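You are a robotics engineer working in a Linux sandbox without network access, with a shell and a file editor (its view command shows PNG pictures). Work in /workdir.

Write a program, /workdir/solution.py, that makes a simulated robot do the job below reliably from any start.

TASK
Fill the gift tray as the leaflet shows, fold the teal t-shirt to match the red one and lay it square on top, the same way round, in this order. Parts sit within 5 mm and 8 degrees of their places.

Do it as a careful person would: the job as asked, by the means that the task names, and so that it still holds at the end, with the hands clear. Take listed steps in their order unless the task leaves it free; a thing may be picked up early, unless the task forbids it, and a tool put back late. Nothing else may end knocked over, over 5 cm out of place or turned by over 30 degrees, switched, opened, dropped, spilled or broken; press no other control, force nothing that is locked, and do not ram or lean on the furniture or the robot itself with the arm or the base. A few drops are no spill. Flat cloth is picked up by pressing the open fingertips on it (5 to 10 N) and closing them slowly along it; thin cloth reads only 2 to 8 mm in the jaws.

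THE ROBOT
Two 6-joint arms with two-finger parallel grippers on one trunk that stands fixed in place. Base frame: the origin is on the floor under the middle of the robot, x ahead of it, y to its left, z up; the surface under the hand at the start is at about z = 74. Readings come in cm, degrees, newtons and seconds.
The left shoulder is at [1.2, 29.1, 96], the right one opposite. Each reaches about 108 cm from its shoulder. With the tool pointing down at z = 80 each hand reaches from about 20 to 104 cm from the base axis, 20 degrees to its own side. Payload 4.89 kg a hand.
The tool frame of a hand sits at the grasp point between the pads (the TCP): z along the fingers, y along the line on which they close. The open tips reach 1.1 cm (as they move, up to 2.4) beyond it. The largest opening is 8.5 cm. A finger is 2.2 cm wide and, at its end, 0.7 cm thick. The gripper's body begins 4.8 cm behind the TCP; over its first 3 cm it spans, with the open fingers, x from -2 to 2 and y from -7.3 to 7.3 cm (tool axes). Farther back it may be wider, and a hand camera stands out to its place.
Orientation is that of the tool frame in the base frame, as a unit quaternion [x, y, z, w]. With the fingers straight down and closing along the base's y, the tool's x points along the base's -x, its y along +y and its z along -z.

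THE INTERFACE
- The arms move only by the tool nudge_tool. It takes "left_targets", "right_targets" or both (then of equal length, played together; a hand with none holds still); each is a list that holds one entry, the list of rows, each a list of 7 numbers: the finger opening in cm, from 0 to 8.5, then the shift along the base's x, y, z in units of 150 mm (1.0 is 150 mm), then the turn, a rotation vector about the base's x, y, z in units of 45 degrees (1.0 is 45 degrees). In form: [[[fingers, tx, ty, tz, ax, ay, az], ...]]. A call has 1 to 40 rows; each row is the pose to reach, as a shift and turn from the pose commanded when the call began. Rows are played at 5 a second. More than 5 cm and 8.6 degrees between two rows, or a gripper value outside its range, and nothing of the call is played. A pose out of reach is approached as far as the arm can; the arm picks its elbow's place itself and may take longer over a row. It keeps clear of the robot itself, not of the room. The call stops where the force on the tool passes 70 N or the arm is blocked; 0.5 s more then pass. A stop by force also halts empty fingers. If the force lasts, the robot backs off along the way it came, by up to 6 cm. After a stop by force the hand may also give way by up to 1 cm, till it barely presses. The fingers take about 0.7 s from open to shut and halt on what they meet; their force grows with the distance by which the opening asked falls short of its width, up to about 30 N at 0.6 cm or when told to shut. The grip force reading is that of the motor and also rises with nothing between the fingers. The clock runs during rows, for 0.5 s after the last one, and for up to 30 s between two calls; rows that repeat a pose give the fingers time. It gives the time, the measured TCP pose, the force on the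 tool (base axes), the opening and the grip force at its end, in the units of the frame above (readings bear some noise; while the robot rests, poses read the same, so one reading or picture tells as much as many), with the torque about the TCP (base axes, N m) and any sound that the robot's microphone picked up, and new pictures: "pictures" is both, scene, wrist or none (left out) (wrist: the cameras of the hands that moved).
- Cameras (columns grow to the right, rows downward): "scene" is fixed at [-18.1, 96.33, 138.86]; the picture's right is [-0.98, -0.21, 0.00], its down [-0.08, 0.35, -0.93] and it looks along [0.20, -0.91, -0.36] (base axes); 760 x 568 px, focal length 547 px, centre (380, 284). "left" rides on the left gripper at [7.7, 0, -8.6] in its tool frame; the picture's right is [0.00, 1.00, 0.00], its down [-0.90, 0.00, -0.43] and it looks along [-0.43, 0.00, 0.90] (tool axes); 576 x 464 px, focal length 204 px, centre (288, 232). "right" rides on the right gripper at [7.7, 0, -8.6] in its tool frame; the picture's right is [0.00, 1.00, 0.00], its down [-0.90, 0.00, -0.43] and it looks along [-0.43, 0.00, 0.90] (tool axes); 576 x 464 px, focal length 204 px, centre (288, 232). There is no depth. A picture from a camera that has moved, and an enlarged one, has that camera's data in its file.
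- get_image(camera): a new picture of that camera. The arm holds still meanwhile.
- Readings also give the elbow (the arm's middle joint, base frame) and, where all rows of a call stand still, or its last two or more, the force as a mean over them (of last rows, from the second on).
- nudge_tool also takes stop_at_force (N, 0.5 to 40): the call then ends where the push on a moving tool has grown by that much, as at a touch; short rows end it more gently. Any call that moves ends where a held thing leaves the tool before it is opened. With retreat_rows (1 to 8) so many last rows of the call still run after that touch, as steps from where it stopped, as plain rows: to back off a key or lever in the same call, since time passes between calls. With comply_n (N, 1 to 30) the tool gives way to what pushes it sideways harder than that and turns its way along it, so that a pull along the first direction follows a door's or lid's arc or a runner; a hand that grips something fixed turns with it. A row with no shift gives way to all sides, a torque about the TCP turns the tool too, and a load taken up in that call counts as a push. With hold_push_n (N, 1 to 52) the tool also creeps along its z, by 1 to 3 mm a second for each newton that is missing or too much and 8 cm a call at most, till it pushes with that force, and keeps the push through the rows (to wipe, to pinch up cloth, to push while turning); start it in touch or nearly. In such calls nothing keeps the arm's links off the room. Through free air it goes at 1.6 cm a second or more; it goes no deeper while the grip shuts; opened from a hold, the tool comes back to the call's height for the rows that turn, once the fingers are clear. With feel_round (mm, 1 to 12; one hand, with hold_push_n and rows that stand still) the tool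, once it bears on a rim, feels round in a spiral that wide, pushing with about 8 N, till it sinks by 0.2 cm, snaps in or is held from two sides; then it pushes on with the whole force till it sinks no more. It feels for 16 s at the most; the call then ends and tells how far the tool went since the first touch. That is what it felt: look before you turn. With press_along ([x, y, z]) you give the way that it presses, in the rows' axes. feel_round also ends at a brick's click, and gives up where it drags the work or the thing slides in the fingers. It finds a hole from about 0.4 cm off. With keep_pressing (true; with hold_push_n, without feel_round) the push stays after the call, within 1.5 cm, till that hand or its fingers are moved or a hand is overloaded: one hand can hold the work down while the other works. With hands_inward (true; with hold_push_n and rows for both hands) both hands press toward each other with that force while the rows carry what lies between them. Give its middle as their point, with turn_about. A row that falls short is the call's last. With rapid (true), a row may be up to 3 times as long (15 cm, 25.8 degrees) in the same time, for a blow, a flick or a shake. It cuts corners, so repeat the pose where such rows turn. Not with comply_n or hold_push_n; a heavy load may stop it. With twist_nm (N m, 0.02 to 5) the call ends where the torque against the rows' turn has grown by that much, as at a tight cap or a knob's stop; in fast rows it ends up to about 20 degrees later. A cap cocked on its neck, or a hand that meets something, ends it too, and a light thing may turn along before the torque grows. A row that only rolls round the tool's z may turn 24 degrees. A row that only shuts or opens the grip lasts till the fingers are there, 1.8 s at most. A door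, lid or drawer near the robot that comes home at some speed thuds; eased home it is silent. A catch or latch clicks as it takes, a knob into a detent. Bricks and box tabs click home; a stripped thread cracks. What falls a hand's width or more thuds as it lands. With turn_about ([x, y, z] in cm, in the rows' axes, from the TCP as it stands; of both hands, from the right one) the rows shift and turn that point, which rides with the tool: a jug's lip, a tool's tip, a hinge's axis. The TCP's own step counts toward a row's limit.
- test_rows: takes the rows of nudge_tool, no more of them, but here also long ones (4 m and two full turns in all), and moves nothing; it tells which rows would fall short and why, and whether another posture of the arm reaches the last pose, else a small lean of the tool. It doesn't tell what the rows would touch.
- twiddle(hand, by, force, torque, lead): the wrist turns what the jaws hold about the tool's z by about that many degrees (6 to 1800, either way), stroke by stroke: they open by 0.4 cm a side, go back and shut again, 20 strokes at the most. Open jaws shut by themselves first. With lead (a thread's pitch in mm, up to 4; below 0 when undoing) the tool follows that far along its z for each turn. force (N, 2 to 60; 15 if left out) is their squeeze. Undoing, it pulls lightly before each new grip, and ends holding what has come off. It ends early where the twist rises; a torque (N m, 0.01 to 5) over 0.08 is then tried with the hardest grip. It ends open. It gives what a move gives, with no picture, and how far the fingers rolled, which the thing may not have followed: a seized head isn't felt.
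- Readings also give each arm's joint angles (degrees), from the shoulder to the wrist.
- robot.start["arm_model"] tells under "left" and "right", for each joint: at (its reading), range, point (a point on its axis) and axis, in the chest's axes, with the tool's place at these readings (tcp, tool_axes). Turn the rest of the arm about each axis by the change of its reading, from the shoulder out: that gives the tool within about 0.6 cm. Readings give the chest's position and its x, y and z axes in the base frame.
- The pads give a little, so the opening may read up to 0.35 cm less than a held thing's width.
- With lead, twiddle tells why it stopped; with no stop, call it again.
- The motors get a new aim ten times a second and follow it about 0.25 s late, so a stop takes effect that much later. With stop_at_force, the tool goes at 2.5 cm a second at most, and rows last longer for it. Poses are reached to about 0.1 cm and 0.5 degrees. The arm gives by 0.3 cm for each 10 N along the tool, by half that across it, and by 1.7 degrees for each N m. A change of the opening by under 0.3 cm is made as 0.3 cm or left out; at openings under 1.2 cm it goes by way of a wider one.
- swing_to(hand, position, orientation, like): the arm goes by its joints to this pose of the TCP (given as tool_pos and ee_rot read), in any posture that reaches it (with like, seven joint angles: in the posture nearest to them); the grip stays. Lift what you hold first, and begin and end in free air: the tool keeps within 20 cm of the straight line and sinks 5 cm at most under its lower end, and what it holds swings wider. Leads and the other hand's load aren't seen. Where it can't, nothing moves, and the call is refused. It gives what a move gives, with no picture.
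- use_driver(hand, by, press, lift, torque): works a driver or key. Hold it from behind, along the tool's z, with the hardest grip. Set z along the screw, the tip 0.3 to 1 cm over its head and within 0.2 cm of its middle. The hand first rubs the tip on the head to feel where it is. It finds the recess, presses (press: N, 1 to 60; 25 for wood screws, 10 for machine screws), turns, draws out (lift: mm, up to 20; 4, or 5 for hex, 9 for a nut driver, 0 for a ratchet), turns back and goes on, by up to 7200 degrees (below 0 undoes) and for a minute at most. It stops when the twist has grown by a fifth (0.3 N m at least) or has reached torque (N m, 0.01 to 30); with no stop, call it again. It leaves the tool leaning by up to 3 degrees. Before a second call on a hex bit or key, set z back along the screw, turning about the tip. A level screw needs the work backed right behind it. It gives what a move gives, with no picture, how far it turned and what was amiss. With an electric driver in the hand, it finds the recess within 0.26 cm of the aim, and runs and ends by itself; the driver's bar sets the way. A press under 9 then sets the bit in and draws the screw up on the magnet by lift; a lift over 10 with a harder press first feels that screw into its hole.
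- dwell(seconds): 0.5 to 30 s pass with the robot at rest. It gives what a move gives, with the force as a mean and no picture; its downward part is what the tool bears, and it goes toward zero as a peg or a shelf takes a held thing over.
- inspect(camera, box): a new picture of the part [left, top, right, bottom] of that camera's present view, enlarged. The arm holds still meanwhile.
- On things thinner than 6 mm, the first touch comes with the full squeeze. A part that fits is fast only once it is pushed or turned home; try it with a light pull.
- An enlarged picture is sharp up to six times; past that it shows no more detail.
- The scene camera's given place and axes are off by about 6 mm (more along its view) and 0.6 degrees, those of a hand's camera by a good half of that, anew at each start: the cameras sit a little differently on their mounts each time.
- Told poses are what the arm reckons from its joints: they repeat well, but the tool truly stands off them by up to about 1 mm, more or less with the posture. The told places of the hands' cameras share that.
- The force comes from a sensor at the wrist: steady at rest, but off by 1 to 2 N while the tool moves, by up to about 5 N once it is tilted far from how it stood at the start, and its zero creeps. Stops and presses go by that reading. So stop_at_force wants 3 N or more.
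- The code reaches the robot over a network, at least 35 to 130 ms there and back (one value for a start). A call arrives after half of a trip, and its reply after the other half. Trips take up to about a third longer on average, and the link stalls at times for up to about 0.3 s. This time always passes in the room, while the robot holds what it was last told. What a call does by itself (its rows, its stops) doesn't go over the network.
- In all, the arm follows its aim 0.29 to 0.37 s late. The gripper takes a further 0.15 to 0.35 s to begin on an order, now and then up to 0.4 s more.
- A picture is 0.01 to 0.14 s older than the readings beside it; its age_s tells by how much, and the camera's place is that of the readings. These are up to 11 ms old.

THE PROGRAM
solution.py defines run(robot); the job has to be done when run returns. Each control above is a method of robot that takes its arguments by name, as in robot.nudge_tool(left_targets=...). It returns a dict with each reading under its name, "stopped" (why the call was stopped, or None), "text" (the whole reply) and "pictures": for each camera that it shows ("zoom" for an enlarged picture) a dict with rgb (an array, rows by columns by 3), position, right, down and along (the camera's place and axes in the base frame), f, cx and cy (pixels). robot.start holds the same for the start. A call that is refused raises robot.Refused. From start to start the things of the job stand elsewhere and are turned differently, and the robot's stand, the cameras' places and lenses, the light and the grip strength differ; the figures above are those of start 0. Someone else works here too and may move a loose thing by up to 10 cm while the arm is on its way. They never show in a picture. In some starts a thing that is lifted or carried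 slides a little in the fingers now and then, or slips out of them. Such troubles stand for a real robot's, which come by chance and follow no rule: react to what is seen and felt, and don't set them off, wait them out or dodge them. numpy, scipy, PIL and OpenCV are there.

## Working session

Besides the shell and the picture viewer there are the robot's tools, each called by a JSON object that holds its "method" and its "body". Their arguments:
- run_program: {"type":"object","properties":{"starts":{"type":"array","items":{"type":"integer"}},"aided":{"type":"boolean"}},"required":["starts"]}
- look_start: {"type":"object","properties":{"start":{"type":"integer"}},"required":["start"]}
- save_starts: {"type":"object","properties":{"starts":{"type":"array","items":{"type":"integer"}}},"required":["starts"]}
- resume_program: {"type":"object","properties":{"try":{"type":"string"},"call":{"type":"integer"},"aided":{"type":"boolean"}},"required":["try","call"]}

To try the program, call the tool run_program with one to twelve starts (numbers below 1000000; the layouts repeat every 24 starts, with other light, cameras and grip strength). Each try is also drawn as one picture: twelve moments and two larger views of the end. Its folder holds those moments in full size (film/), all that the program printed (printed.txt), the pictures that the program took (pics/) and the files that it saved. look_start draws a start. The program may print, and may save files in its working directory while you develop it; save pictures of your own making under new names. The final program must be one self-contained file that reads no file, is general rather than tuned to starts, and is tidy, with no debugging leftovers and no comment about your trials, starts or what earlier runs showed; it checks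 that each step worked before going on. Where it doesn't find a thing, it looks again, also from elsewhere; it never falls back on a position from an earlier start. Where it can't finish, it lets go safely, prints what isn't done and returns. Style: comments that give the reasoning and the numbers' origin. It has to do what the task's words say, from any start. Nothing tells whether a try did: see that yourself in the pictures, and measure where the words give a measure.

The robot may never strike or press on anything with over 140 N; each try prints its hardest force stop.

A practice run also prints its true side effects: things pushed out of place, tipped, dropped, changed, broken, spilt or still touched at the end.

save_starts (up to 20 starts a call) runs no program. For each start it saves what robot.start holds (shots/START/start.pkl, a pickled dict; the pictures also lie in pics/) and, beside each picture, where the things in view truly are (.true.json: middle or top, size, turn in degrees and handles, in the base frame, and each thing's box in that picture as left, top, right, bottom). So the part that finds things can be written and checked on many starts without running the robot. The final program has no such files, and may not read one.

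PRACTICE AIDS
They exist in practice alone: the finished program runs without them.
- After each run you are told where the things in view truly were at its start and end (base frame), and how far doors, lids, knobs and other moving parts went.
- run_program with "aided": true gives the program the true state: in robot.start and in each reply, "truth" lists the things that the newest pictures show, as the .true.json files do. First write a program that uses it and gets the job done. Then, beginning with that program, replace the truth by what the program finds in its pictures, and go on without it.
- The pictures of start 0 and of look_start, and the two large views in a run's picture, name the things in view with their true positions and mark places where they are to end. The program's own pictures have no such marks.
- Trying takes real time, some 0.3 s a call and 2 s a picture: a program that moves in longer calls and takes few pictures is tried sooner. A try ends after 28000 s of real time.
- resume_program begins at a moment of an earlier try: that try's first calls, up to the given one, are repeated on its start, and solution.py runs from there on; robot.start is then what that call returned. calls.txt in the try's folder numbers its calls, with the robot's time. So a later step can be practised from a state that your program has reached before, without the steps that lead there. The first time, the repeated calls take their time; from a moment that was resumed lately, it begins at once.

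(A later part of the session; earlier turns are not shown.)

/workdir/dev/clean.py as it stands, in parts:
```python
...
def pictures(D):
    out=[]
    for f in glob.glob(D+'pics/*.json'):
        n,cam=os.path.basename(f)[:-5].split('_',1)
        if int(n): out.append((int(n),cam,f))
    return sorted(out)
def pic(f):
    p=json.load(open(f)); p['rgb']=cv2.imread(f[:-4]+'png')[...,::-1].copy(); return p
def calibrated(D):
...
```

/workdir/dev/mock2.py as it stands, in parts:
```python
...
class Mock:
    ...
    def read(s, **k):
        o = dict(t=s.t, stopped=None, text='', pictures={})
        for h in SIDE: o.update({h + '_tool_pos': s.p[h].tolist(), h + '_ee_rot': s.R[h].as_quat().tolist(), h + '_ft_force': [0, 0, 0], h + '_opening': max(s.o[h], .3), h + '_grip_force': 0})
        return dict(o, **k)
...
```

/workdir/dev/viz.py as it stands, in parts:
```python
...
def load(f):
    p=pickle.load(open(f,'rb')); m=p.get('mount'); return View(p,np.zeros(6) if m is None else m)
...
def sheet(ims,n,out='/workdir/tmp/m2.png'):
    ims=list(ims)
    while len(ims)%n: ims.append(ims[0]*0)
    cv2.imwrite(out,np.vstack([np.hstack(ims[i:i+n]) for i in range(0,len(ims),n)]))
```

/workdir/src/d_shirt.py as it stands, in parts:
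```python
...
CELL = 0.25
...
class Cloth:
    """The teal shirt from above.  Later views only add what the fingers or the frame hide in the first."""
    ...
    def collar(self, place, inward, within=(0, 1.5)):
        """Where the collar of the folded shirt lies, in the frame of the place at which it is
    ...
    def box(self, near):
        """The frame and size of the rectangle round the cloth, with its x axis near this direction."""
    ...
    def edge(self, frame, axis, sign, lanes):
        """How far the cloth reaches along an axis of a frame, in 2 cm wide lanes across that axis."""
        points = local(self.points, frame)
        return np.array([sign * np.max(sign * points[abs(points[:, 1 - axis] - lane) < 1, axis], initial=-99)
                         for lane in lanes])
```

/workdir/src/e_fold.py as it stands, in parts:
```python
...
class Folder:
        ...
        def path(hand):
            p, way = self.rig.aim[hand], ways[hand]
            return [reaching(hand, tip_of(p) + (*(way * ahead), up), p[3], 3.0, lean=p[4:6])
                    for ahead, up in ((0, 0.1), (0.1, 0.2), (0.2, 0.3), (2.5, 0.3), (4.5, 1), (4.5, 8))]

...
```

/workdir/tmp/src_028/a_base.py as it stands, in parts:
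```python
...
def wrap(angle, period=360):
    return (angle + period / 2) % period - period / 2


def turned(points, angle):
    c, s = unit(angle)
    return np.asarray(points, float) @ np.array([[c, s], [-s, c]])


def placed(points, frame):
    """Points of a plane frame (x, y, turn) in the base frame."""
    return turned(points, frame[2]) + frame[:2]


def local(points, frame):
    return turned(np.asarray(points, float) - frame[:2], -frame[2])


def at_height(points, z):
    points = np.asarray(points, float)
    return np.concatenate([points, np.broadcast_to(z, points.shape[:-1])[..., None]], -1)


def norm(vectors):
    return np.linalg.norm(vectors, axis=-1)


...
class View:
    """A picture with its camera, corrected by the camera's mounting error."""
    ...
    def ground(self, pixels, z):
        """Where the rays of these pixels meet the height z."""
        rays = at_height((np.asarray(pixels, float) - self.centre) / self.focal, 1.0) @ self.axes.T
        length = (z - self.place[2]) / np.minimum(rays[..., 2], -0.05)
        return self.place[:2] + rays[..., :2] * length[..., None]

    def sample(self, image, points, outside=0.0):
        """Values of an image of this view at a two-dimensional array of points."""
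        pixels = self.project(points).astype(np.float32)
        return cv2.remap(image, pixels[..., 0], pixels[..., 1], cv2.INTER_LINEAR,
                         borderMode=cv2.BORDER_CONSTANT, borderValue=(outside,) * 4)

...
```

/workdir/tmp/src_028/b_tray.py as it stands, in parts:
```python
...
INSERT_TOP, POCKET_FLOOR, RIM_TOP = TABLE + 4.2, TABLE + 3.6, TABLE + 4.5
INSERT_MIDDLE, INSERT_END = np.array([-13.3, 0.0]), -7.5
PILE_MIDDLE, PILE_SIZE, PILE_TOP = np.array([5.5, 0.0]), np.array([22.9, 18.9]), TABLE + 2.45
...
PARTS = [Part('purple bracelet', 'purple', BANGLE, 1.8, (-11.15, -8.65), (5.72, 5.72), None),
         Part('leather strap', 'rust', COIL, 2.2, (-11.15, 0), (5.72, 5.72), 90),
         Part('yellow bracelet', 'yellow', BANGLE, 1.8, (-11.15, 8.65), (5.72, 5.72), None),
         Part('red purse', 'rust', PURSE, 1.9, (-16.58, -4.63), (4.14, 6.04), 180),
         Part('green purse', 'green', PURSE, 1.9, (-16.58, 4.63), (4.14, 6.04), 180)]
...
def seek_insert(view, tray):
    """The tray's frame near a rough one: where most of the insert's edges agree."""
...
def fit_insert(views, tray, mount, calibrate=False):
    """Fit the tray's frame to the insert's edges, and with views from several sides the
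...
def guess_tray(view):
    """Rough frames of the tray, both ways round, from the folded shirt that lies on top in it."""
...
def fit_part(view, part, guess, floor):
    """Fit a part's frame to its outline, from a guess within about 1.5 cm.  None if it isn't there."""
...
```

```bash
cd /workdir; cat solution.py | sed -n 1230,1543p
```

```text
    def take_corner(self, cloth, frame, fit):
        """Pinch a corner; returns the hand.  The corner that then hangs lowest is a sleeve's if this
        is the hem's and the other way round, and the sleeve is wanted in the right hand."""
        told = [(hand, cloth.corner_at(frame, fit, corner, side, 3)) for side in (1, -1)
                for hand, corner in (('right', SLEEVE), ('left', HEM)) if fit.sum() > RECOGNISED]
        # A sleeve comes first, for the whole body then hangs below the hand; far corners lie free.
        corners = sorted(((hand, *tip) for hand, tip in told if tip), key=lambda c: (c[0] == 'left', -c[1][0]))
        # Chance keeps a tangle from being taken the same way again and again.
        for point, inward, _ in sorted(cloth.corners(), key=lambda c: self.random.random() - cloth.sleeve_merit(c[0])):
            first = 'left' if cloth.long_edged(point) else 'right'
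            corners += [(hand, point, inward) for hand in (first, OTHER[first])]
        for hand, point, inward in corners:
            grips = self.single_grip(hand, point, inward)
            if grips:
                self.take(*grips)
                return hand
        raise GiveUp('the teal shirt is out of reach')

    def shake_out(self, cloth, frame, fit):
        """Hold the shirt by two opposite corners and lay it down; then its outline can be told."""
        self.rig.move(PARK)
        hand, yaws = None, {h: 0 for h in SIDE}
        if cloth.area < HEAP_AREA:
            # A heap is a tenth as high as the camera, which shifts its outline outward by that share.
            hand = self.take_top_layer(0.9 * cloth.points.mean(0) + 0.1 * cloth.eye[:2], 90, (5, 3.5, 2, 0.7, 0))
        self.lowest_corner(self.lowest_corner(hand) if hand else self.take_corner(cloth, frame, fit))
        gap = self.stretch({h: np.array([self.edge + 25, 26 * side, TABLE + 40]) for h, side in SIDE.items()}, yaws)
        self.lay_plainly(gap, yaws)

    def lay_plainly(self, gap, yaws):
        """Lay the cloth down from two holds, with its farthest tip where both arms reach it."""
        ends = {h: np.array([self.edge + 9, side * gap / 2, TABLE + 4]) for h, side in SIDE.items()}
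        self.fling(ends, {h: TABLE + 36 for h in SIDE}, yaws)
        views = [self.rig.look(hand) for hand in SIDE]
        seen = np.vstack([view.ground(np.argwhere(view.mask('teal'))[:, ::-1], TABLE + 0.4) for view in views])
        seen = seen[(abs(seen - (self.edge + 25, 0)) < 30).all(1)]
        far = seen[np.argsort(seen[:, 0])[-40:]].mean(0) if len(seen) else np.zeros(2)
        shift = (np.clip(95 - far[0], -4.5, -1.5),
                 np.clip(-far[1], max(self.filler.tray[1] + TRAY_HALF[1] + 11 + gap / 2, -8), 8), -2.5)
        self.carry({h: reaching(h, ends[h] + shift, yaws[h]) for h in SIDE}, step=3)
        self.release({h: unit(90 * side) for h, side in SIDE.items()})

    def side_grips(self, cloth, frame, fit):
        """Pinches on one side, the right hand's at the sleeve and the left hand's at the hem; or None."""
        turn = wrap(90 - frame[2])
        for side in sorted((1, -1), key=lambda s: -fit[(s * PATTERN[:, 1] > 10) & (PATTERN[:, 0] < 30)].sum()):
            holds = {'right': cloth.upper_arm(frame, side) or cloth.corner_at(frame, fit, SLEEVE, side),
                     'left': cloth.corner_at(frame, fit, HEM, side, 13)}      # a corner that was held lies rolled up
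            if all(holds.values()) and abs(turn) < 105 and abreast({hand: hold[0] for hand, hold in holds.items()}):
                grips = self.feasible(*(self.choices(hand, *hold, frame[2] + 90, turn) for hand, hold in holds.items()))
                if grips:
                    return grips
        return None

    def lay_by_side(self, grips, frame, flat):
        """Lay the shirt flat, with its collar to the right, and fold the held side in without
        letting go.  Returns its new frame, if the holds were right, and whether it lies face down."""
        self.take(*grips)
        yaws = {g.hand: 90 * np.sign(g.yaw + wrap(90 - frame[2]) or 1) for g in grips}
        sleeve, hem = (abs(local(g.seized, frame)) for g in grips)
        # A flat corner comes to be held 1.4 cm from the edge, one that was held before twice as deep.
        holds = {'right': sleeve, 'left': np.array([hem[0], HEM[1] - 1.4 if flat else np.clip(hem[1], 9, HEM[1] - 2.8)])}
        frame = np.array([self.edge + 0.5 + WIDTHS[0] / 2, SHIRT_Y - HEM[0] / 2, 90])
        ends = {h: at_height(placed(hold, frame), TABLE + 3) for h, hold in holds.items()}
        span = norm(holds['right'] - holds['left'])
        # The far sleeve hangs 4 cm clear of the table, and the hem's end a little lower than the collar's.
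        heights = {'right': TABLE + sleeve[1] + SLEEVE[1] + 4, 'left': TABLE + sleeve[1] + SLEEVE[1] + 1}
        gap = self.stretch({h: np.array([self.edge + 20, ends[h][1], heights[h] + 2]) for h in SIDE}, yaws)
        if abs(gap - span - 3) > 6:            # the cloth stretches by 3 cm; these holds were not what they seemed
            self.lay_plainly(gap, yaws)
            return None, False
        ends['left'][1] += gap - 1.8 - span    # laid just short of taut
        # Each hold is mirrored in the crease, and taken 0.5 cm farther because the round fold stands out.
        goals = {h: (np.array([2 * frame[0] - width - ends[h][0] + 0.5, ends[h][1], TABLE + 1.3]), yaws[h], 0)
                 for h, width in zip(('right', 'left'), WIDTHS)}
        # The sag between the hands and the table's edge takes up some cloth.
        self.fling({h: end + (1.5, 0, 0) for h, end in ends.items()}, heights, yaws)
        pale = print_mask(self.rig.look('right')).sum()
        self.swing(self.rig.aim, goals)
        self.release({h: unit(0) for h in SIDE})
        return frame, pale < 100               # the print covers 250 pixels and more from here

    def fold_line(self, cloth, frame):
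        """If the shirt lies flat with its near side folded in well: two points of the line on which
        the far side is to be folded, so that the collar lies midway between the folds.  Else None."""
        along, across = PATTERN[:, 0], FAR * PATTERN[:, 1]
        # The cloth shears a little, so its middle line is taken from the collar and the hem each on its own.
        collar, collar_fit = cloth.piece(frame, (along < 3.5) & (across > -6))
        body, body_fit = cloth.piece(frame, (along > 22) & (across > -5))
        neck, hem = placed((0, 0.4 * FAR), collar), placed((HEM[0], 0), body)
        middle, lanes, ends = np.array([*neck, bearing(hem - neck)]), np.arange(5, 42.0, 2), (3, 41)
        reach = cloth.edge(middle, 1, -FAR, lanes)
        line = np.polyfit(lanes, reach, 1)
        halves, bumps = abs(np.polyval(line, ends)), abs(np.polyval(line, lanes) - reach).max()
        flat = collar_fit > 0.8 and body_fit > 0.85 and abs(norm(hem - neck) - HEM[0]) < 2.5
        errors = halves - WIDTHS / 2
        straight = bumps < 1.1 and (abs(errors) < (1.4, 2.0)).all() and np.ptp(errors) < 2.2
        if not (flat and straight and cloth.print.sum() * CELL ** 2 < 1.5):
            return None
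        # The flap draws the fold about 1 cm inward as it comes over.
        widths = WIDTHS + np.clip(2 * errors[0], -0.8, 0.5) + 1.0
        return placed([(x, np.polyval(line, x) + FAR * width) for x, width in zip(ends, widths)], middle)

    def lay_out(self):
        """Work until the shirt lies flat and face down, with its near side folded in."""
        laid, face_down, lays = None, False, 0
        while True:
            cloth = self.scan()
            frame, fit = cloth.match() if laid is None else cloth.match(FAR * PATTERN[:, 1] > -5, laid)
            crease = self.fold_line(cloth, frame) if laid is not None else None
            if face_down and crease is not None:
                return cloth, frame, fit, crease
            self.rounds += 1
            if self.rounds > ROUNDS:
                raise GiveUp('the teal shirt could not be spread out')
            # When laying by the side gets nowhere, a shake starts it afresh.
            spread = cloth.area > SPREAD_AREA and (laid is not None or fit.sum() > RECOGNISED)
            grips = spread and lays < 8 and self.side_grips(cloth, frame, fit)
            flat, laid, face_down, lays = laid is not None, None, False, lays + 1 if grips else 0
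            try:
                if grips:
                    laid, face_down = self.lay_by_side(grips, frame, flat)
                else:
                    self.shake_out(cloth, frame, fit)
            except Setback:
                self.recover()

    # ---- folding

    def fold_far_side(self, cloth, frame, fit, crease):
        """Fold the open side in along the crease."""
        across = bearing(crease[1] - crease[0]) - 90 * FAR
        holds = {'right': cloth.corner_at(frame, fit, SLEEVE, FAR, 4) or cloth.upper_arm(frame, FAR),
                 'left': cloth.corner_at(frame, fit, HEM, FAR)}
        grips = all(holds.values()) and self.feasible(*(self.choices(hand, *hold, across) for hand, hold in holds.items()))
        if not grips:
            raise Setback('the far side is out of reach')
        self.take(*grips)
        goals, ways = {}, {}
        for grip in grips:
            flap = (crease[0] - grip.point) @ unit(across)
            slant = wrap(across + 90 - grip.yaw, 180)          # jaws that close across the fold work as a hinge
            # A flap that reaches past the middle lands on the other sleeve, which must not be pushed along.
            height, wipe = (2.8, 0.25) if flap > WIDTHS[0] / 2 else (1.5, 1.0)
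            goals[grip.hand] = (at_height(grip.point + 2 * flap * unit(across), TABLE + height),
                                grip.yaw + slant * (abs(slant) < 50), 0)
            ways[grip.hand] = wipe * unit(across)
        self.swing(self.rig.aim, goals)
        self.release(ways)

    def neat_box(self, cloth, direction, size):
        """The frame and size of the folded cloth, which must be a rectangle of about this size."""
        frame, found = cloth.box(direction)
        # The task allows 2.5 cm.  Round corners and the taper cost up to 12 % of the rectangle.
        if abs(found - size).max() > 2.2 or cloth.area < 0.84 * found.prod():
            raise Setback('the fold is not neat')
        return frame, found

    def end_grips(self, cloth, frame, size, **kind):
        """Two pinches on the left end of the folded shirt.  The hands stand one behind the other,
        so the nearer one, the right, leans out of the way."""
        sides = np.concatenate([cloth.edge(frame, 1, sign, [size[0] / 2 - 3]) for sign in (1, -1)])
        lanes = sides.mean() + np.array([1, -1]) * max(np.ptp(sides) / 2 - 2.6, 5.9)
        points = placed(np.c_[cloth.edge(frame, 0, 1, lanes), lanes], frame)
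        for lean in (30, 40):
            grips = self.feasible(*(self.choices(hand, point, frame[2] + 180, frame[2], least_lean=least, **kind)[:2]
                                    for hand, point, least in zip(('right', 'left'), points, (lean, 0))))
            if grips:
                return grips
        raise Setback('the end of the shirt is out of reach')

    def fold_in_half(self):
        """Draw the strip to the left by its hem, which makes room for the tray, and bring the hem up to the collar."""
        cloth = self.scan(TABLE + 0.6)
        frame, size = self.neat_box(cloth, 90, (HEM[0], WIDTHS[0]))
        end = np.array([-size[0] / 2, 0])
        collar = cloth.collar(placed(end, frame), frame[2])
        if abs(collar[1]) > 2:
            raise Setback('the collar does not lie flat in the middle')
        grips = self.end_grips(cloth, frame, size)
        self.take(*grips)
        holds = {g: local(g.point, frame) for g in grips}
        frame[:2] += unit(frame[2]) * max(FREE_Y + size[0] / 2 - frame[1], 0)
        frame[0] = max(frame[0], self.edge + 1 + size[1] / 2)
        starts = {g.hand: reaching(g.hand, at_height(placed(hold, frame), TABLE + 1.5), g.yaw, lean=g.lean)
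                  for g, hold in holds.items()}
        self.carry({g.hand: [changed(g.at(0), 1), starts[g.hand]] for g in grips}, step=3)

        def swing(shares):
            # The hem is aimed 1.4 cm short of the collar's points, at about the level of the shoulders.
            ends = {g: at_height(placed((1.4 - x, y), frame), TABLE + 1.8) for g, (x, y) in holds.items()}
            self.swing(starts, {g.hand: (ends[g], g.yaw, g.lean * (g.hand == 'right')) for g in grips}, shares, 0.8)

        # The trailing end drifts while it is drawn along, so look from the top of the arc where it is now.
        swing((0.2, 0.4, 0.6))
        drift = Cloth([self.rig.look('right')], TABLE + 0.6).collar(placed(end + collar, frame), frame[2], (1.5, 3))
        if norm(drift) < 5:
            frame = np.array([*placed(drift * (1, 0.5), frame), frame[2] - np.degrees(drift[1] / size[0])])
        swing((0.8, 1))
        self.release({h: -unit(frame[2]) for h in SIDE})

    def put_in_tray(self):
        """Bring the tray's far end up to the collar, peel the face-down parcel up by its fold and draw
        it over onto the red shirt.  It is never lifted clear, for hanging free the side folds spring open."""
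        frame, size = self.neat_box(self.scan(TABLE + 0.9), 90, PILE_SIZE)
        self.filler.follow_tray()
        self.tray_home = self.filler.tray
        self.filler.slide_tray(np.array([*placed((-size[0] / 2 - 2.5 - TRAY_HALF[0], 0), frame), frame[2]]))
        cloth, tray = self.scan(TABLE + 0.9), self.filler.tray
        frame, size = self.neat_box(cloth, 90, PILE_SIZE)
        grips = self.end_grips(cloth, frame, size, tilt=3)
        self.take(*grips)
        # Share of the way and height: an arc as high as the parcel's free length allows.
        arc = ((0.07, 7), (0.23, 13), (0.42, 15), (0.6, 14), (0.75, 11), (0.88, 7.5), (1, 4.5))
        # The trailing end lags behind and to the right, so the aim is that much farther on and to the left.
        aim, paths = np.array([*placed(PILE_MIDDLE + (-0.6, 0.6), tray), tray[2] + 1]), {}
        for grip in grips:
            way = placed(local(grip.point, frame) * (-1, 1), aim) - grip.point
            paths[grip.hand] = [reaching(grip.hand, (*(grip.point + share * way), TABLE + z), grip.yaw, lean=grip.lean)
                                for share, z in arc]
        self.carry(paths, step=3)
        self.release({g.hand: -0.7 * unit(tray[2]) for g in grips})
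        self.withdraw()

    def check_edges(self, limit):
        """Look that the shirt's edges lie this near to the red one's; returns the cloth, its frame and its size."""
        self.filler.follow_tray()
        tray = self.filler.tray
        self.filler.travel('right', over('right', placed(PILE_MIDDLE, tray) - (2, 0), TABLE + 29))
        view = self.rig.look('right')
        cloth = Cloth([view], PILE_TOP + 2)     # the parcel is over 3 cm thick
        frame, size = self.neat_box(cloth, tray[2], PILE_SIZE)
        corners = np.array([(1, 1), (1, -1), (-1, 1), (-1, -1)]) / 2
        off = local(placed(corners * size, frame), tray) - PILE_MIDDLE - corners * PILE_SIZE
        if abs(off).max() > limit:
            raise Setback('the shirt does not lie square on the red one')
        return cloth, frame, size

    def check_pile(self):
        """Look that the shirt lies neatly on the red one, printed front up.  The limits are the
        task's, less a margin for the cloth's uneven height, which shifts its outline in the picture."""
        cloth, frame, size = self.check_edges(2.0)
        # A hem that sticks out makes a step in a side.  It lies lower, so 1.5 cm look like 1.25.
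        sides = [abs(cloth.edge(frame, 1, sign, np.arange(2 - size[0] / 2, size[0] / 2 - 2.4))) for sign in (1, -1)]
        step = max(abs(side[2:] - side[:-2]).max() for side in sides)
        collar = abs(cloth.collar(placed((size[0] / 2, 0), frame), frame[2] + 180)[1])
        if step > 1.25 or cloth.area < 0.89 * size.prod():
            raise Setback('something sticks out of the folded shirt')
        if collar > 1.7 or cloth.print.sum() * CELL ** 2 < 40:             # the print covers 60 cm2
            raise Setback('the collar does not show in the middle on top')

    # ---- putting things right

    def clear_tray(self):
        """Lift the shirt off the tray, if any of it lies there."""
        for _ in range(3):
            cloth = self.scan(TABLE + 1.5)
            if (abs(local(cloth.points, self.filler.tray)) - TRAY_HALF).max(1).min() > -0.5:
                return
            # The fingers need a firm floor and cloth all round.
            room = np.minimum(self.firm_floor(cloth.points), cloth.tree.query(cloth.points)[0] + 2)
            self.rig.move(PARK)
            with suppress(Setback):
                self.take_top_layer(cloth.points[np.argmax(room)], 0, (2.4, 1.2, 0))
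            self.let_go()

    def return_tray(self):
        if self.tray_home is not None:
            self.filler.slide_tray(self.tray_home)
            self.tray_home = None

    def recover(self):
        """After a setback: hands empty, the shirt on the table and the tray in its place."""
        self.let_go()
        self.clear_tray()
        self.return_tray()

    def fold(self):
        while True:
            try:
                self.fold_far_side(*self.lay_out())
                self.fold_in_half()
                self.put_in_tray()
                self.check_pile()
                self.return_tray()
                self.check_edges(2.5)
                return
            except Setback as setback:
                if self.rounds > ROUNDS - 7:   # too few are left for a new start
                    raise GiveUp(str(setback))
                self.recover()


def run(robot):
    rig = Rig(robot)
    filler, folder = Filler(rig), None
    to_do = ['fill the tray', 'fold the teal shirt onto the red one', 'check the parts']
    try:
        filler.fill()
        to_do.pop(0)
        folder = Folder(rig, filler)
        folder.fold()
        to_do.pop(0)
        filler.check(PARTS)                    # the tray has been moved since they were put in
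    except (GiveUp, robot.Refused) as reason:
        print(f'Not done: {"; ".join(to_do)} ({reason})')
    try:
        if folder:
            folder.let_go()
            folder.return_tray()
        for hand in SIDE:
            filler.travel(hand, PARK[hand])
    except (GiveUp, robot.Refused) as reason:
        print('Not tidied up:', reason)
```

```bash
cd /workdir; cat dev/clean.py dev/line.py dev/ortho.py dev/viz.py; ls runs/028_start100 runs/028_start100/film; ls runs/028_start100/pics | tail
```

```text
"""Offline reading of a clean run: pictures in order, with the camera calibrated as the program does."""
import json,re,os
exec(open('/workdir/dev/viz.py').read()); exec(open('/workdir/src/c_fill.py').read()); exec(open('/workdir/src/e_fold.py').read())
def pictures(D):
    out=[]
    for f in glob.glob(D+'pics/*.json'):
        n,cam=os.path.basename(f)[:-5].split('_',1)
        if int(n): out.append((int(n),cam,f))
    return sorted(out)
def pic(f):
    p=json.load(open(f)); p['rgb']=cv2.imread(f[:-4]+'png')[...,::-1].copy(); return p
def calibrated(D):
    P=pictures(D); z=np.zeros(6); first=View(pic(P[0][2]),z); Z=[View(pic(f),z) for n,c,f in P if c=='zoom'][:7]
    for k in (0,1):
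        for g in guess_tray(first):
            t,_,sh=fit_insert([Z[k]],seek_insert(Z[k],g),z,True)
            if sh>.35:
                t,m,sh=fit_insert(Z[k+1:k+5],t,z,True)
                if sh>.55: return t,m
    return t,z
def scans(D,m):
    P=[x for x in pictures(D) if x[1]=='right']; J=[json.load(open(f)) for n,c,f in P]
    for i in range(len(P)-1):
        a,b=J[i]['position'],J[i+1]['position']
        if abs(a[2]-116.7)<1.2 and abs(a[1]+3)<1 and abs(b[1]+10)<4 and b[2]>114: yield P[i][0],[View(pic(P[k][2]),m) for k in (i,i+1)]
exec(open('/workdir/dev/clean.py').read())
import builtins
LOG=[]
def print(*a): LOG.append(' '.join(map(str,a)))
np.set_printoptions(precision=2)
for s in sys.argv[2:]:
    D=f'/workdir/runs/{sys.argv[1]}_start{s}/'; t,m=calibrated(D); edge=59.8 if t[0]<86 else 64.8; o=[]
    fo=Folder.__new__(Folder); fo.edge=edge; keep=[]
    for n,V in scans(D,m):
        try: c=Cloth(V)
        except Setback: o.append(f'{n}:none'); continue
        fr,size=c.box(90); LOG.clear()
        if c.area<520 and c.area>.85*size.prod(): txt=f'parcel{size}'
        elif 700<c.area<900 and size[0]>40 and size[1]<25:
            c=Cloth(V,TABLE+.6); fr,size=c.box(90); col=c.collar(placed((-size[0]/2,0),fr),fr[2]); txt=f'strip{size} {c.area/size.prod():.2f} '+LOG[-1][7:]
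        else:
            laid=np.array([edge+.5+9.8,3-21.65,90]); f2,fit2=c.match(FAR*PATTERN[:,1]>-5,laid); f1,fit1=c.match()
            if fit2.sum()>=fit1.sum()-8 and fit2.sum()>45:
                ok=fo.fold_line(c,f2) is not None; txt=f"L{fit2.sum():.0f} {LOG[-1][14:].replace('half ','').replace('len ','')[:60]}"+' OK'*ok
            else: txt=f'a{c.area:.0f} m{fit1.sum():.0f} t{wrap(90-f1[2]):.0f}'
        o.append(f'{n}:{txt}'); keep.append((n,txt,[dict(v.picture,mount=m) for v in V]))
    pickle.dump((t,m,edge,keep),open(f'/workdir/tmp/line_{s}.pkl','wb'))
    builtins.print('==',s,t,len(o)); builtins.print(' | '.join(o))
import re
exec(open('/workdir/dev/viz.py').read())
# in-tray result from straight above, grid of 2.5 cm; red rectangle = red shirt
ims=[]; S=13; n=int(sys.argv[1])
for a in sys.argv[2:]:
    run,s=a.split(':'); D=f'/workdir/runs/{run}_start{s}/'; L=open(D+'log.txt').read().split('\n'); tr=None
    for i,l in enumerate(L):
        if 'fit_insert ->' in l: tr=np.array(re.search(r'\[(.*?)\]',l)[1].replace(',',' ').split(),float)
        if 'peek_rz' in l or 'check_pile_rz' in l:
            v=load(D+l.split()[-1]+'.pkl'); G=np.stack(np.meshgrid(np.arange(15,-14,-1/S),np.arange(13,-13,-1/S),indexing='ij'),-1)
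            im=v.sample(v.rgb,at_height(placed(G+PILE_MIDDLE,tr),PILE_TOP+2))[...,::-1].copy(); im=np.clip(im*(150/np.percentile(im[100:280,60:280,1],50)),0,255).astype(np.uint8)
            px=lambda p:(int((13-p[1])*S),int((15-p[0])*S))
            cv2.rectangle(im,px(PILE_SIZE/2),px(-PILE_SIZE/2),(0,0,255),1); cv2.line(im,px((15,0)),px((-14,0)),(255,255,255),1)
            for t in v.picture.get('truth') or []:
                if t['name']=='teal t-shirt':
                    for p in t['corners']+[t['neck']]: cv2.circle(im,px(local(p[:2],tr)-PILE_MIDDLE),3,(0,255,255),-1)
            cv2.putText(im,s,(3,16),0,.6,(255,255,255),2); ims.append(im)
sheet(ims,n)
import pickle,glob,time,sys
exec(''.join(open('/workdir/src/'+f).read() for f in ('a_base.py','b_tray.py','d_shirt.py')))
np.set_printoptions(precision=1,suppress=True,linewidth=200)
def load(f):
    p=pickle.load(open(f,'rb')); m=p.get('mount'); return View(p,np.zeros(6) if m is None else m)
def draw(files,label='',S=6,X=(50,116),Y=(-40,40),z=74.4,match=True):
    V=[load(f) for f in files]; G=at_height(np.stack(np.meshgrid(np.arange(X[1],X[0],-1/S),np.arange(Y[1],Y[0],-1/S),indexing='ij'),-1),z)
    ims=np.array([v.sample(v.rgb,G) for v in V]); ok=np.array([v.sample(v.mask('teal')*255,G)>127 for v in V])*1000+(ims.sum(-1)>120)*100-np.arange(len(V))[:,None,None]
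    im=np.take_along_axis(ims,ok.argmax(0)[None,...,None],0)[0][...,::-1].copy()
    im=np.clip(im*(200/np.percentile(im,80)),0,255).astype(np.uint8)
    px=lambda p:(int((Y[1]-p[1])*S),int((X[1]-p[0])*S))
    if match:
      try:
        c=Cloth(V); fr,fit=c.match(); label+=f' a{c.area:.0f} m{fit.sum():.0f} pr{c.print.sum()*CELL**2:.0f}'
        for p,w in zip(placed(PATTERN,fr),fit): cv2.circle(im,px(p),1,(0,0,255) if w>.5 else (60,60,60),-1)
        for p,d,q in c.corners(): cv2.circle(im,px(p),5,(255,0,255),1); cv2.putText(im,f'{q*9.9:.0f}',px(p-2.5*unit(d)),0,.4,(160,0,160),1)
      except GiveUp: pass
    for t in V[0].picture.get('truth') or []:
        if t['name']=='teal t-shirt':
            for n,p in zip('ABSTN',t['own_corners']+[t['neck']]): cv2.putText(im,n,px(p),0,.45,(0,255,255),1)
    cv2.putText(im,label,(3,13),0,.45,(0,0,0),3); cv2.putText(im,label,(3,13),0,.45,(255,255,255),1); return im
def sheet(ims,n,out='/workdir/tmp/m2.png'):
    ims=list(ims)
    while len(ims)%n: ims.append(ims[0]*0)
    cv2.imwrite(out,np.vstack([np.hstack(ims[i:i+n]) for i in range(0,len(ims),n)]))
runs/028_start100:
calls.txt
film
film.png
pics
printed.txt
solution.py

runs/028_start100/film:
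00_0s.png
01_41s.png
02_87s.png
03_133s.png
04_192s.png
05_276s.png
06_427s.png
07_592s.png
08_735s.png
09_858s.png
10_1060s.png
11_1196s.png
719_zoom.json
719_zoom.png
721_right.json
721_right.png
722_zoom.json
722_zoom.png
724_right.json
724_right.png
725_zoom.json
725_zoom.png
```

```bash
cd /workdir; cat > dev/piles.py <<'EOF'
exec(open('/workdir/dev/clean.py').read())
import builtins
LOG=[]
def print(*a): LOG.append(' '.join(map(str,a)))
np.set_printoptions(precision=2)
S=13; ims=[]; keep=[]
for s in sys.argv[3:]:
    D=f'/workdir/runs/{sys.argv[1]}_start{s}/'
    if os.path.exists(f'/workdir/tmp/line_{s}.pkl'): t,m,_,_=pickle.load(open(f'/workdir/tmp/line_{s}.pkl','rb'))
    else: t,m=calibrated(D)
    P=pictures(D)
    for i,(n,cam,f) in enumerate(P):
        if cam!='right' or i<1 or P[i-1][1]!='zoom': continue
        j=json.load(open(f))
        if abs(j['position'][2]-111.6)>.6 or n<120: continue
        v=View(pic(f),m); z=View(pic(P[i-1][2]),m)
        best=None
        for g in list(guess_tray(v))+[t]:
            try: tr,_,sh=fit_insert([z],seek_insert(z,g),m)
            except Exception as e: continue
            if best is None or sh>best[0]: best=sh,tr
        if best[0]<.35:
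            # tray drawn away: guess from the zoom's middle
            mid=z.ground(np.array(z.rgb.shape[1::-1])/2,INSERT_TOP)
            for turn in range(70,111,10):
                g=np.array([*(mid-turned(INSERT_MIDDLE,turn)),turn]); tr,_,sh=fit_insert([z],seek_insert(z,g),m)
                if sh>best[0]: best=sh,tr
        sh,tr=best
        try: c=Cloth([v],PILE_TOP+2)
        except Setback: continue
        frame,size=c.box(tr[2]); corners=np.array([(1,1),(1,-1),(-1,1),(-1,-1)])/2
        off=local(placed(corners*size,frame),tr)-PILE_MIDDLE-corners*PILE_SIZE
        sides=[abs(c.edge(frame,1,sign,np.arange(2-size[0]/2,size[0]/2-2.4))) for sign in (1,-1)]
        step=max(abs(x[2:]-x[:-2]).max() for x in sides); col=c.collar(placed((size[0]/2,0),frame),frame[2]+180)
        why=('size '*int(abs(size-PILE_SIZE).max()>2.2)+'off '*int(abs(off).max()>2)+'step '*int(step>1.25)+'area '*int(c.area<.89*size.prod())+'collar '*int(abs(col[1])>1.7)+'print '*int(c.print.sum()*CELL**2<40))
        home=abs(wrap(tr[2]-t[2]))<10 and norm(tr[:2]-t[:2])<3
        builtins.print(s,n,'home' if home else 'away',f'sh{sh:.2f}',size,f'off {abs(off).max():.2f} step {step:.2f} area {c.area/size.prod():.3f} col',col,f'pr {c.print.sum()*CELL**2:.0f}',why)
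        G=np.stack(np.meshgrid(np.arange(15,-14,-1/S),np.arange(13,-13,-1/S),indexing='ij'),-1)
        im=v.sample(v.rgb,at_height(placed(G+PILE_MIDDLE,tr),PILE_TOP+2))[...,::-1].copy(); im=np.clip(im*(150/np.percentile(im[100:280,60:280,1],50)),0,255).astype(np.uint8)
        px=lambda p:(int((13-p[1])*S),int((15-p[0])*S))
        cv2.rectangle(im,px(PILE_SIZE/2),px(-PILE_SIZE/2),(0,0,255),1); cv2.line(im,px((15,0)),px((-14,0)),(255,255,255),1)
        cv2.putText(im,f'{s}@{n} '+('home ' if home else '')+why,(3,16),0,.6,(255,255,255),2); keep.append((s,n,home,why,im,tr,dict(v.picture,mount=m)))
pickle.dump(keep,open(f'/workdir/tmp/piles_{sys.argv[1]}.pkl','wb'))
sheet([k[4] for k in keep if k[2]],int(sys.argv[2]),'/workdir/tmp/m2.png')
sheet([k[4] for k in keep if not k[2] and k[3]] or [keep[0][4]],int(sys.argv[2]),'/workdir/tmp/m3.png')
EOF
time python3 dev/piles.py 028 4 100 101 102 103 104 105 106 107 108 109 110 111
```

```text
100 499 away sh0.60 [22.25 20.55] off 2.02 step 0.66 area 0.939 col [-0.47  0.35] pr 56 off 
100 692 away sh0.66 [22.6  20.41] off 1.39 step 0.68 area 0.909 col [-0.2  -0.97] pr 55 
100 710 home sh0.69 [22.81 20.29] off 1.12 step 0.38 area 0.902 col [-0.15 -0.93] pr 56 
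101 425 away sh0.58 [23.   20.51] off 1.21 step 1.26 area 0.906 col [ 0.08 -0.33] pr 55 step 
101 615 away sh0.63 [22.8  21.38] off 2.00 step 1.22 area 0.930 col [-0.24 -0.28] pr 56 size off 
102 354 away sh0.65 [22.58 20.26] off 1.22 step 0.52 area 0.925 col [ 0.02 -1.1 ] pr 55 
102 372 home sh0.68 [22.22 20.12] off 1.37 step 0.52 area 0.932 col [-0.02 -0.56] pr 55 
103 496 away sh0.65 [22.63 19.28] off 0.59 step 1.01 area 0.939 col [-0.27 -0.01] pr 58 
103 514 home sh0.63 [22.12 19.48] off 0.89 step 1.04 area 0.933 col [-0.48  0.38] pr 63 
104 443 away sh0.63 [23.58 19.61] off 1.24 step 0.90 area 0.889 col [ 0.1  -0.52] pr 56 area 
104 614 away sh0.60 [23.38 20.43] off 1.34 step 1.08 area 0.930 col [-0.25 -0.59] pr 54 
104 631 home sh0.69 [22.88 20.29] off 1.24 step 1.15 area 0.941 col [-0.55 -0.18] pr 56 
105 305 away sh0.68 [22.88 20.06] off 0.84 step 0.54 area 0.919 col [-0.04 -0.38] pr 57 
105 323 home sh0.68 [22.67 19.69] off 1.07 step 0.41 area 0.932 col [-0.16 -0.34] pr 57 
106 362 away sh0.76 [22.83 20.28] off 1.30 step 0.51 area 0.931 col [ 0.   -0.01] pr 54 
106 380 home sh0.66 [22.41 20.13] off 1.32 step 0.43 area 0.941 col [-0.36  0.48] pr 55 
107 469 away sh0.66 [22.02 21.35] off 1.94 step 0.67 area 0.927 col [-0.39 -0.39] pr 52 size 
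107 670 away sh0.63 [23.28 19.8 ] off 1.35 step 0.38 area 0.932 col [-0.11  0.86] pr 56 
107 688 home sh0.73 [23.1  19.65] off 1.68 step 0.30 area 0.937 col [-0.23  1.28] pr 56 
108 303 away sh0.66 [22.18 19.95] off 3.14 step 0.65 area 0.911 col [-0.31 -0.57] pr 54 off 
108 508 away sh0.65 [22.87 21.18] off 1.81 step 0.58 area 0.923 col [-0.34 -0.18] pr 56 size 
108 753 away sh0.66 [22.19 19.51] off 0.76 step 0.26 area 0.954 col [-0.48 -0.55] pr 57 
108 770 home sh0.71 [22.23 19.29] off 0.75 step 0.32 area 0.946 col [-0.5  -0.24] pr 58 
109 273 away sh0.68 [23.23 19.46] off 0.72 step 0.48 area 0.927 col [-0.2   0.31] pr 56 
109 291 home sh0.73 [22.98 19.24] off 1.01 step 0.46 area 0.937 col [-0.55  1.  ] pr 59 
110 337 away sh0.66 [23.61 20.54] off 1.40 step 0.35 area 0.920 col [0.12 0.16] pr 54 
110 355 home sh0.65 [23.21 20.16] off 1.53 step 0.30 area 0.929 col [-0.05  0.39] pr 56 
111 392 away sh0.61 [22.69 19.36] off 0.74 step 0.54 area 0.919 col [-0.32  0.1 ] pr 56 
111 410 home sh0.63 [22.53 19.27] off 1.15 step 0.56 area 0.919 col [-0.29  0.5 ] pr 55 
real	0m26.149s
user	0m26.110s
sys	0m0.703s
```

View /workdir/tmp/m2.png

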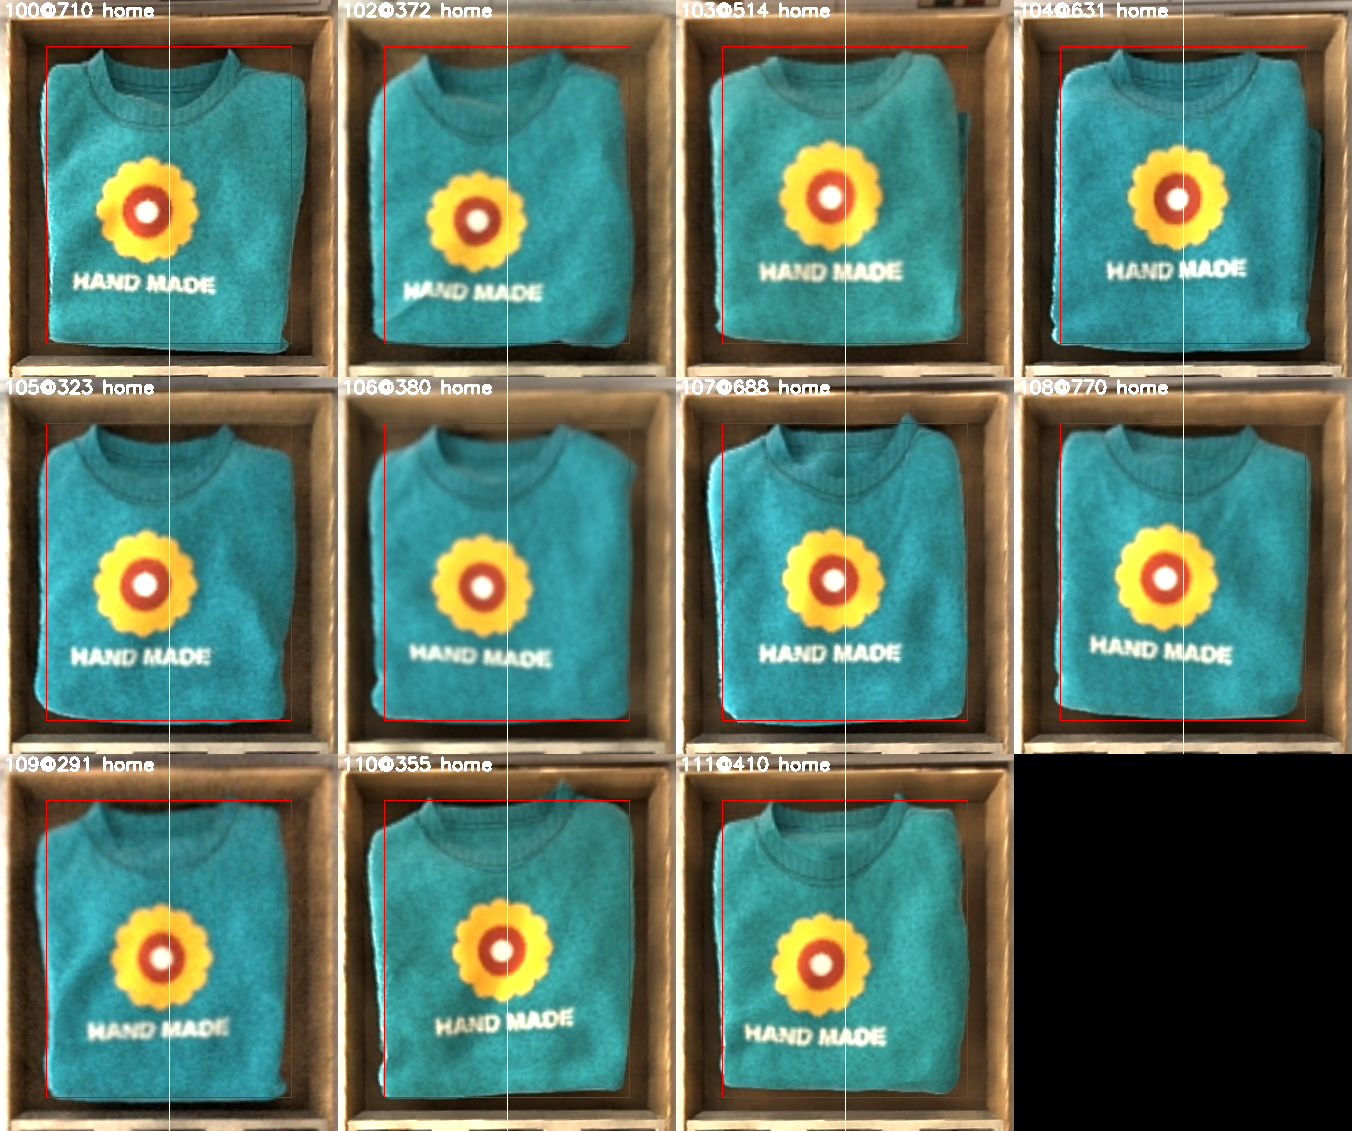

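View /workdir/tmp/m3.png

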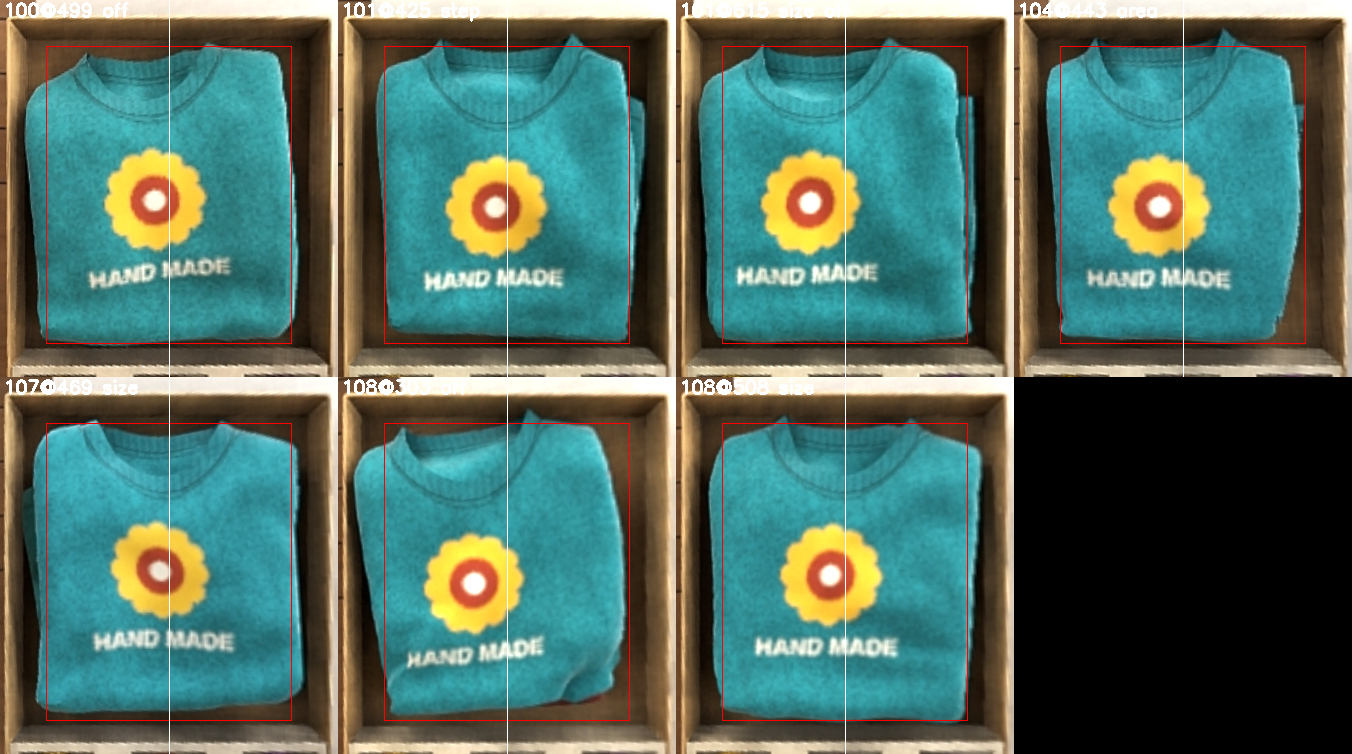

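```bash
cd /workdir; cat > dev/parts_end.py <<'EOF'
exec(open('/workdir/dev/clean.py').read())
import builtins
def print(*a): pass
np.set_printoptions(precision=2)
K=pickle.load(open(f'/workdir/tmp/piles_{sys.argv[1]}.pkl','rb')); ims=[]
for s,n,home,why,im,tr,p in K:
    if not home: continue
    D=f'/workdir/runs/{sys.argv[1]}_start{s}/'; Z=[View(pic(f),p['mount']) for k,c,f in pictures(D) if c=='zoom' and k>n][:5]; o=[]
    for part,v in zip(PARTS,Z):
        h=part.home(tr); f=fit_part(v,part,h[:2],POCKET_FLOOR)
        o.append('none' if f is None else f'{norm(f[:2]-h[:2])*10:.1f}mm'+('' if part.turn is None else f'/{wrap(f[2]-h[2]):.1f}'))
    builtins.print(s,len(Z),o)
EOF
python3 dev/parts_end.py 028
python3 - <<'EOF'
exec(open('/workdir/dev/viz.py').read())
t,m,edge,keep=pickle.load(open('/workdir/tmp/line_101.pkl','rb'))
for n,txt,_ in keep: print(n,txt)
EOF
```

```text
100 5 ['1.7mm', '1.5mm/5.0', '1.7mm', '2.2mm/0.1', '1.4mm/0.0']
102 5 ['0.9mm', '0.7mm/0.7', '0.4mm', '0.9mm/0.3', '1.3mm/0.4']
103 5 ['2.0mm', '0.7mm/1.1', 'none', 'none', '2.3mm/-0.4']
104 5 ['1.3mm', '1.7mm/1.9', '0.8mm', '1.7mm/-0.6', '1.9mm/0.2']
105 5 ['1.2mm', '0.5mm/1.3', '0.7mm', '1.4mm/-0.2', '0.8mm/-0.1']
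106 5 ['0.8mm', '4.2mm/2.1', '0.4mm', '1.0mm/0.9', '1.2mm/0.2']
107 5 ['2.3mm', '2.7mm/1.3', '1.6mm', '1.7mm/-1.3', '2.2mm/-0.2']
108 5 ['4.4mm', '1.8mm/1.6', '2.1mm', '2.7mm/0.2', '2.3mm/0.1']
109 5 ['1.0mm', '1.3mm/1.9', '0.7mm', '1.5mm/0.3', '0.4mm/0.2']
110 5 ['2.6mm', '2.8mm/0.8', '1.0mm', '1.9mm/-0.0', '1.8mm/-0.1']
111 5 ['0.7mm', '0.4mm/0.0', '1.4mm', '1.0mm/-0.6', '1.1mm/0.5']
167 a370 m30 t-83
214 strip[44.96 22.73] 0.72 fit 0.43 [1.21 2.65] 7.2
240 a694 m42 t-86
267 a798 m38 t-40
293 a1109 m77 t-131
319 a1064 m81 t-46
335 L70 0.61 0.90 41.9 [7.49 8.75] res 0.6 print 0.0
351 L85 0.94 0.99 43.6 [9.05 7.89] res 0.4 print 46.3125
367 L86 0.97 0.99 43.3 [10.5   8.18] res 0.5 print 0.125 OK
376 strip[43.89 19.31] 0.94 fit 0.86 [ 0.02 -0.52] 2.9
390 parcel[22.6  19.87]
410 parcel[22.7  19.83]
430 a537 m40 t95
448 a359 m25 t49
465 a361 m26 t129
501 a605 m43 t54
526 strip[49.1  23.76] 0.64 fit 0.46 [-0.82  2.53] -0.2
542 L77 1.00 0.82 42.5 [10.48 11.08] res 0.6 print 49.375
558 L80 0.95 0.98 43.2 [10.21  7.62] res 0.5 print 0.1875 OK
567 strip[43.64 19.73] 0.94 fit 0.95 [0.05 0.13] 0.1
581 parcel[22.15 20.89]
600 parcel[22.37 20.73]
620 a567 m45 t-94
637 a362 m23 t-28
654 a361 m23 t-30
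687 strip[45.37 24.03] 0.70 fit 0.46 [0.31 1.86] 8.0
712 a1169 m92 t97
727 a941 m47 t-90
743 L88 0.99 0.99 43.8 [9.72 8.75] res 0.6 print 54.9375
758 L70 0.92 1.00 43.2 [10.76  8.15] res 0.5 print 0.0 OK
768 strip[44.   22.79] 0.85 fit 0.88 [-0.1   1.25] -0.0
775 strip[44.06 22.81] 0.84 fit 0.88 [-0.02  1.16] 0.5
779 strip[44.06 22.76] 0.85 fit 0.86 [-0.09  1.11] 0.9
804 a915 m72 t-53
818 a290 m25 t151
822 a290 m25 t151
855 a929 m63 t159
880 a897 m58 t-45
895 L50 0.75 0.41 44.7 [10.44  5.24] res 1.3 print 53.875
910 L69 1.00 0.66 42.0 [9.24 6.4 ] res 0.2 print 0.125
926 L86 0.99 0.91 42.9 [10.07  6.46] res 0.4 print 39.4375
941 L87 1.00 0.84 43.5 [10.78  8.19] res 0.3 print 0.1875
956 L87 1.00 0.85 43.5 [10.8   6.21] res 0.5 print 50.9375
972 L86 1.00 0.84 43.4 [9.6  7.98] res 0.8 print 0.0625
987 L71 1.00 0.85 42.5 [11.41  7.7 ] res 0.3 print 54.9375
1002 L78 0.98 0.76 43.0 [10.22  5.24] res 0.7 print 0.0625
1027 a957 m79 t-41
1042 L57 0.45 0.67 41.8 [9.65 5.86] res 0.4 print 0.0625
1057 L74 1.00 0.90 43.4 [9.77 7.1 ] res 0.3 print 45.8125
1073 L77 0.99 0.78 42.9 [10.21  7.81] res 0.5 print 0.0
1088 L83 1.00 0.87 43.2 [10.29  8.18] res 0.3 print 52.8125
1103 L66 0.90 0.82 42.7 [10.29  8.62] res 0.4 print 0.25
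1119 L50 0.99 0.82 41.7 [9.94 7.02] res 0.8 print 42.25
```

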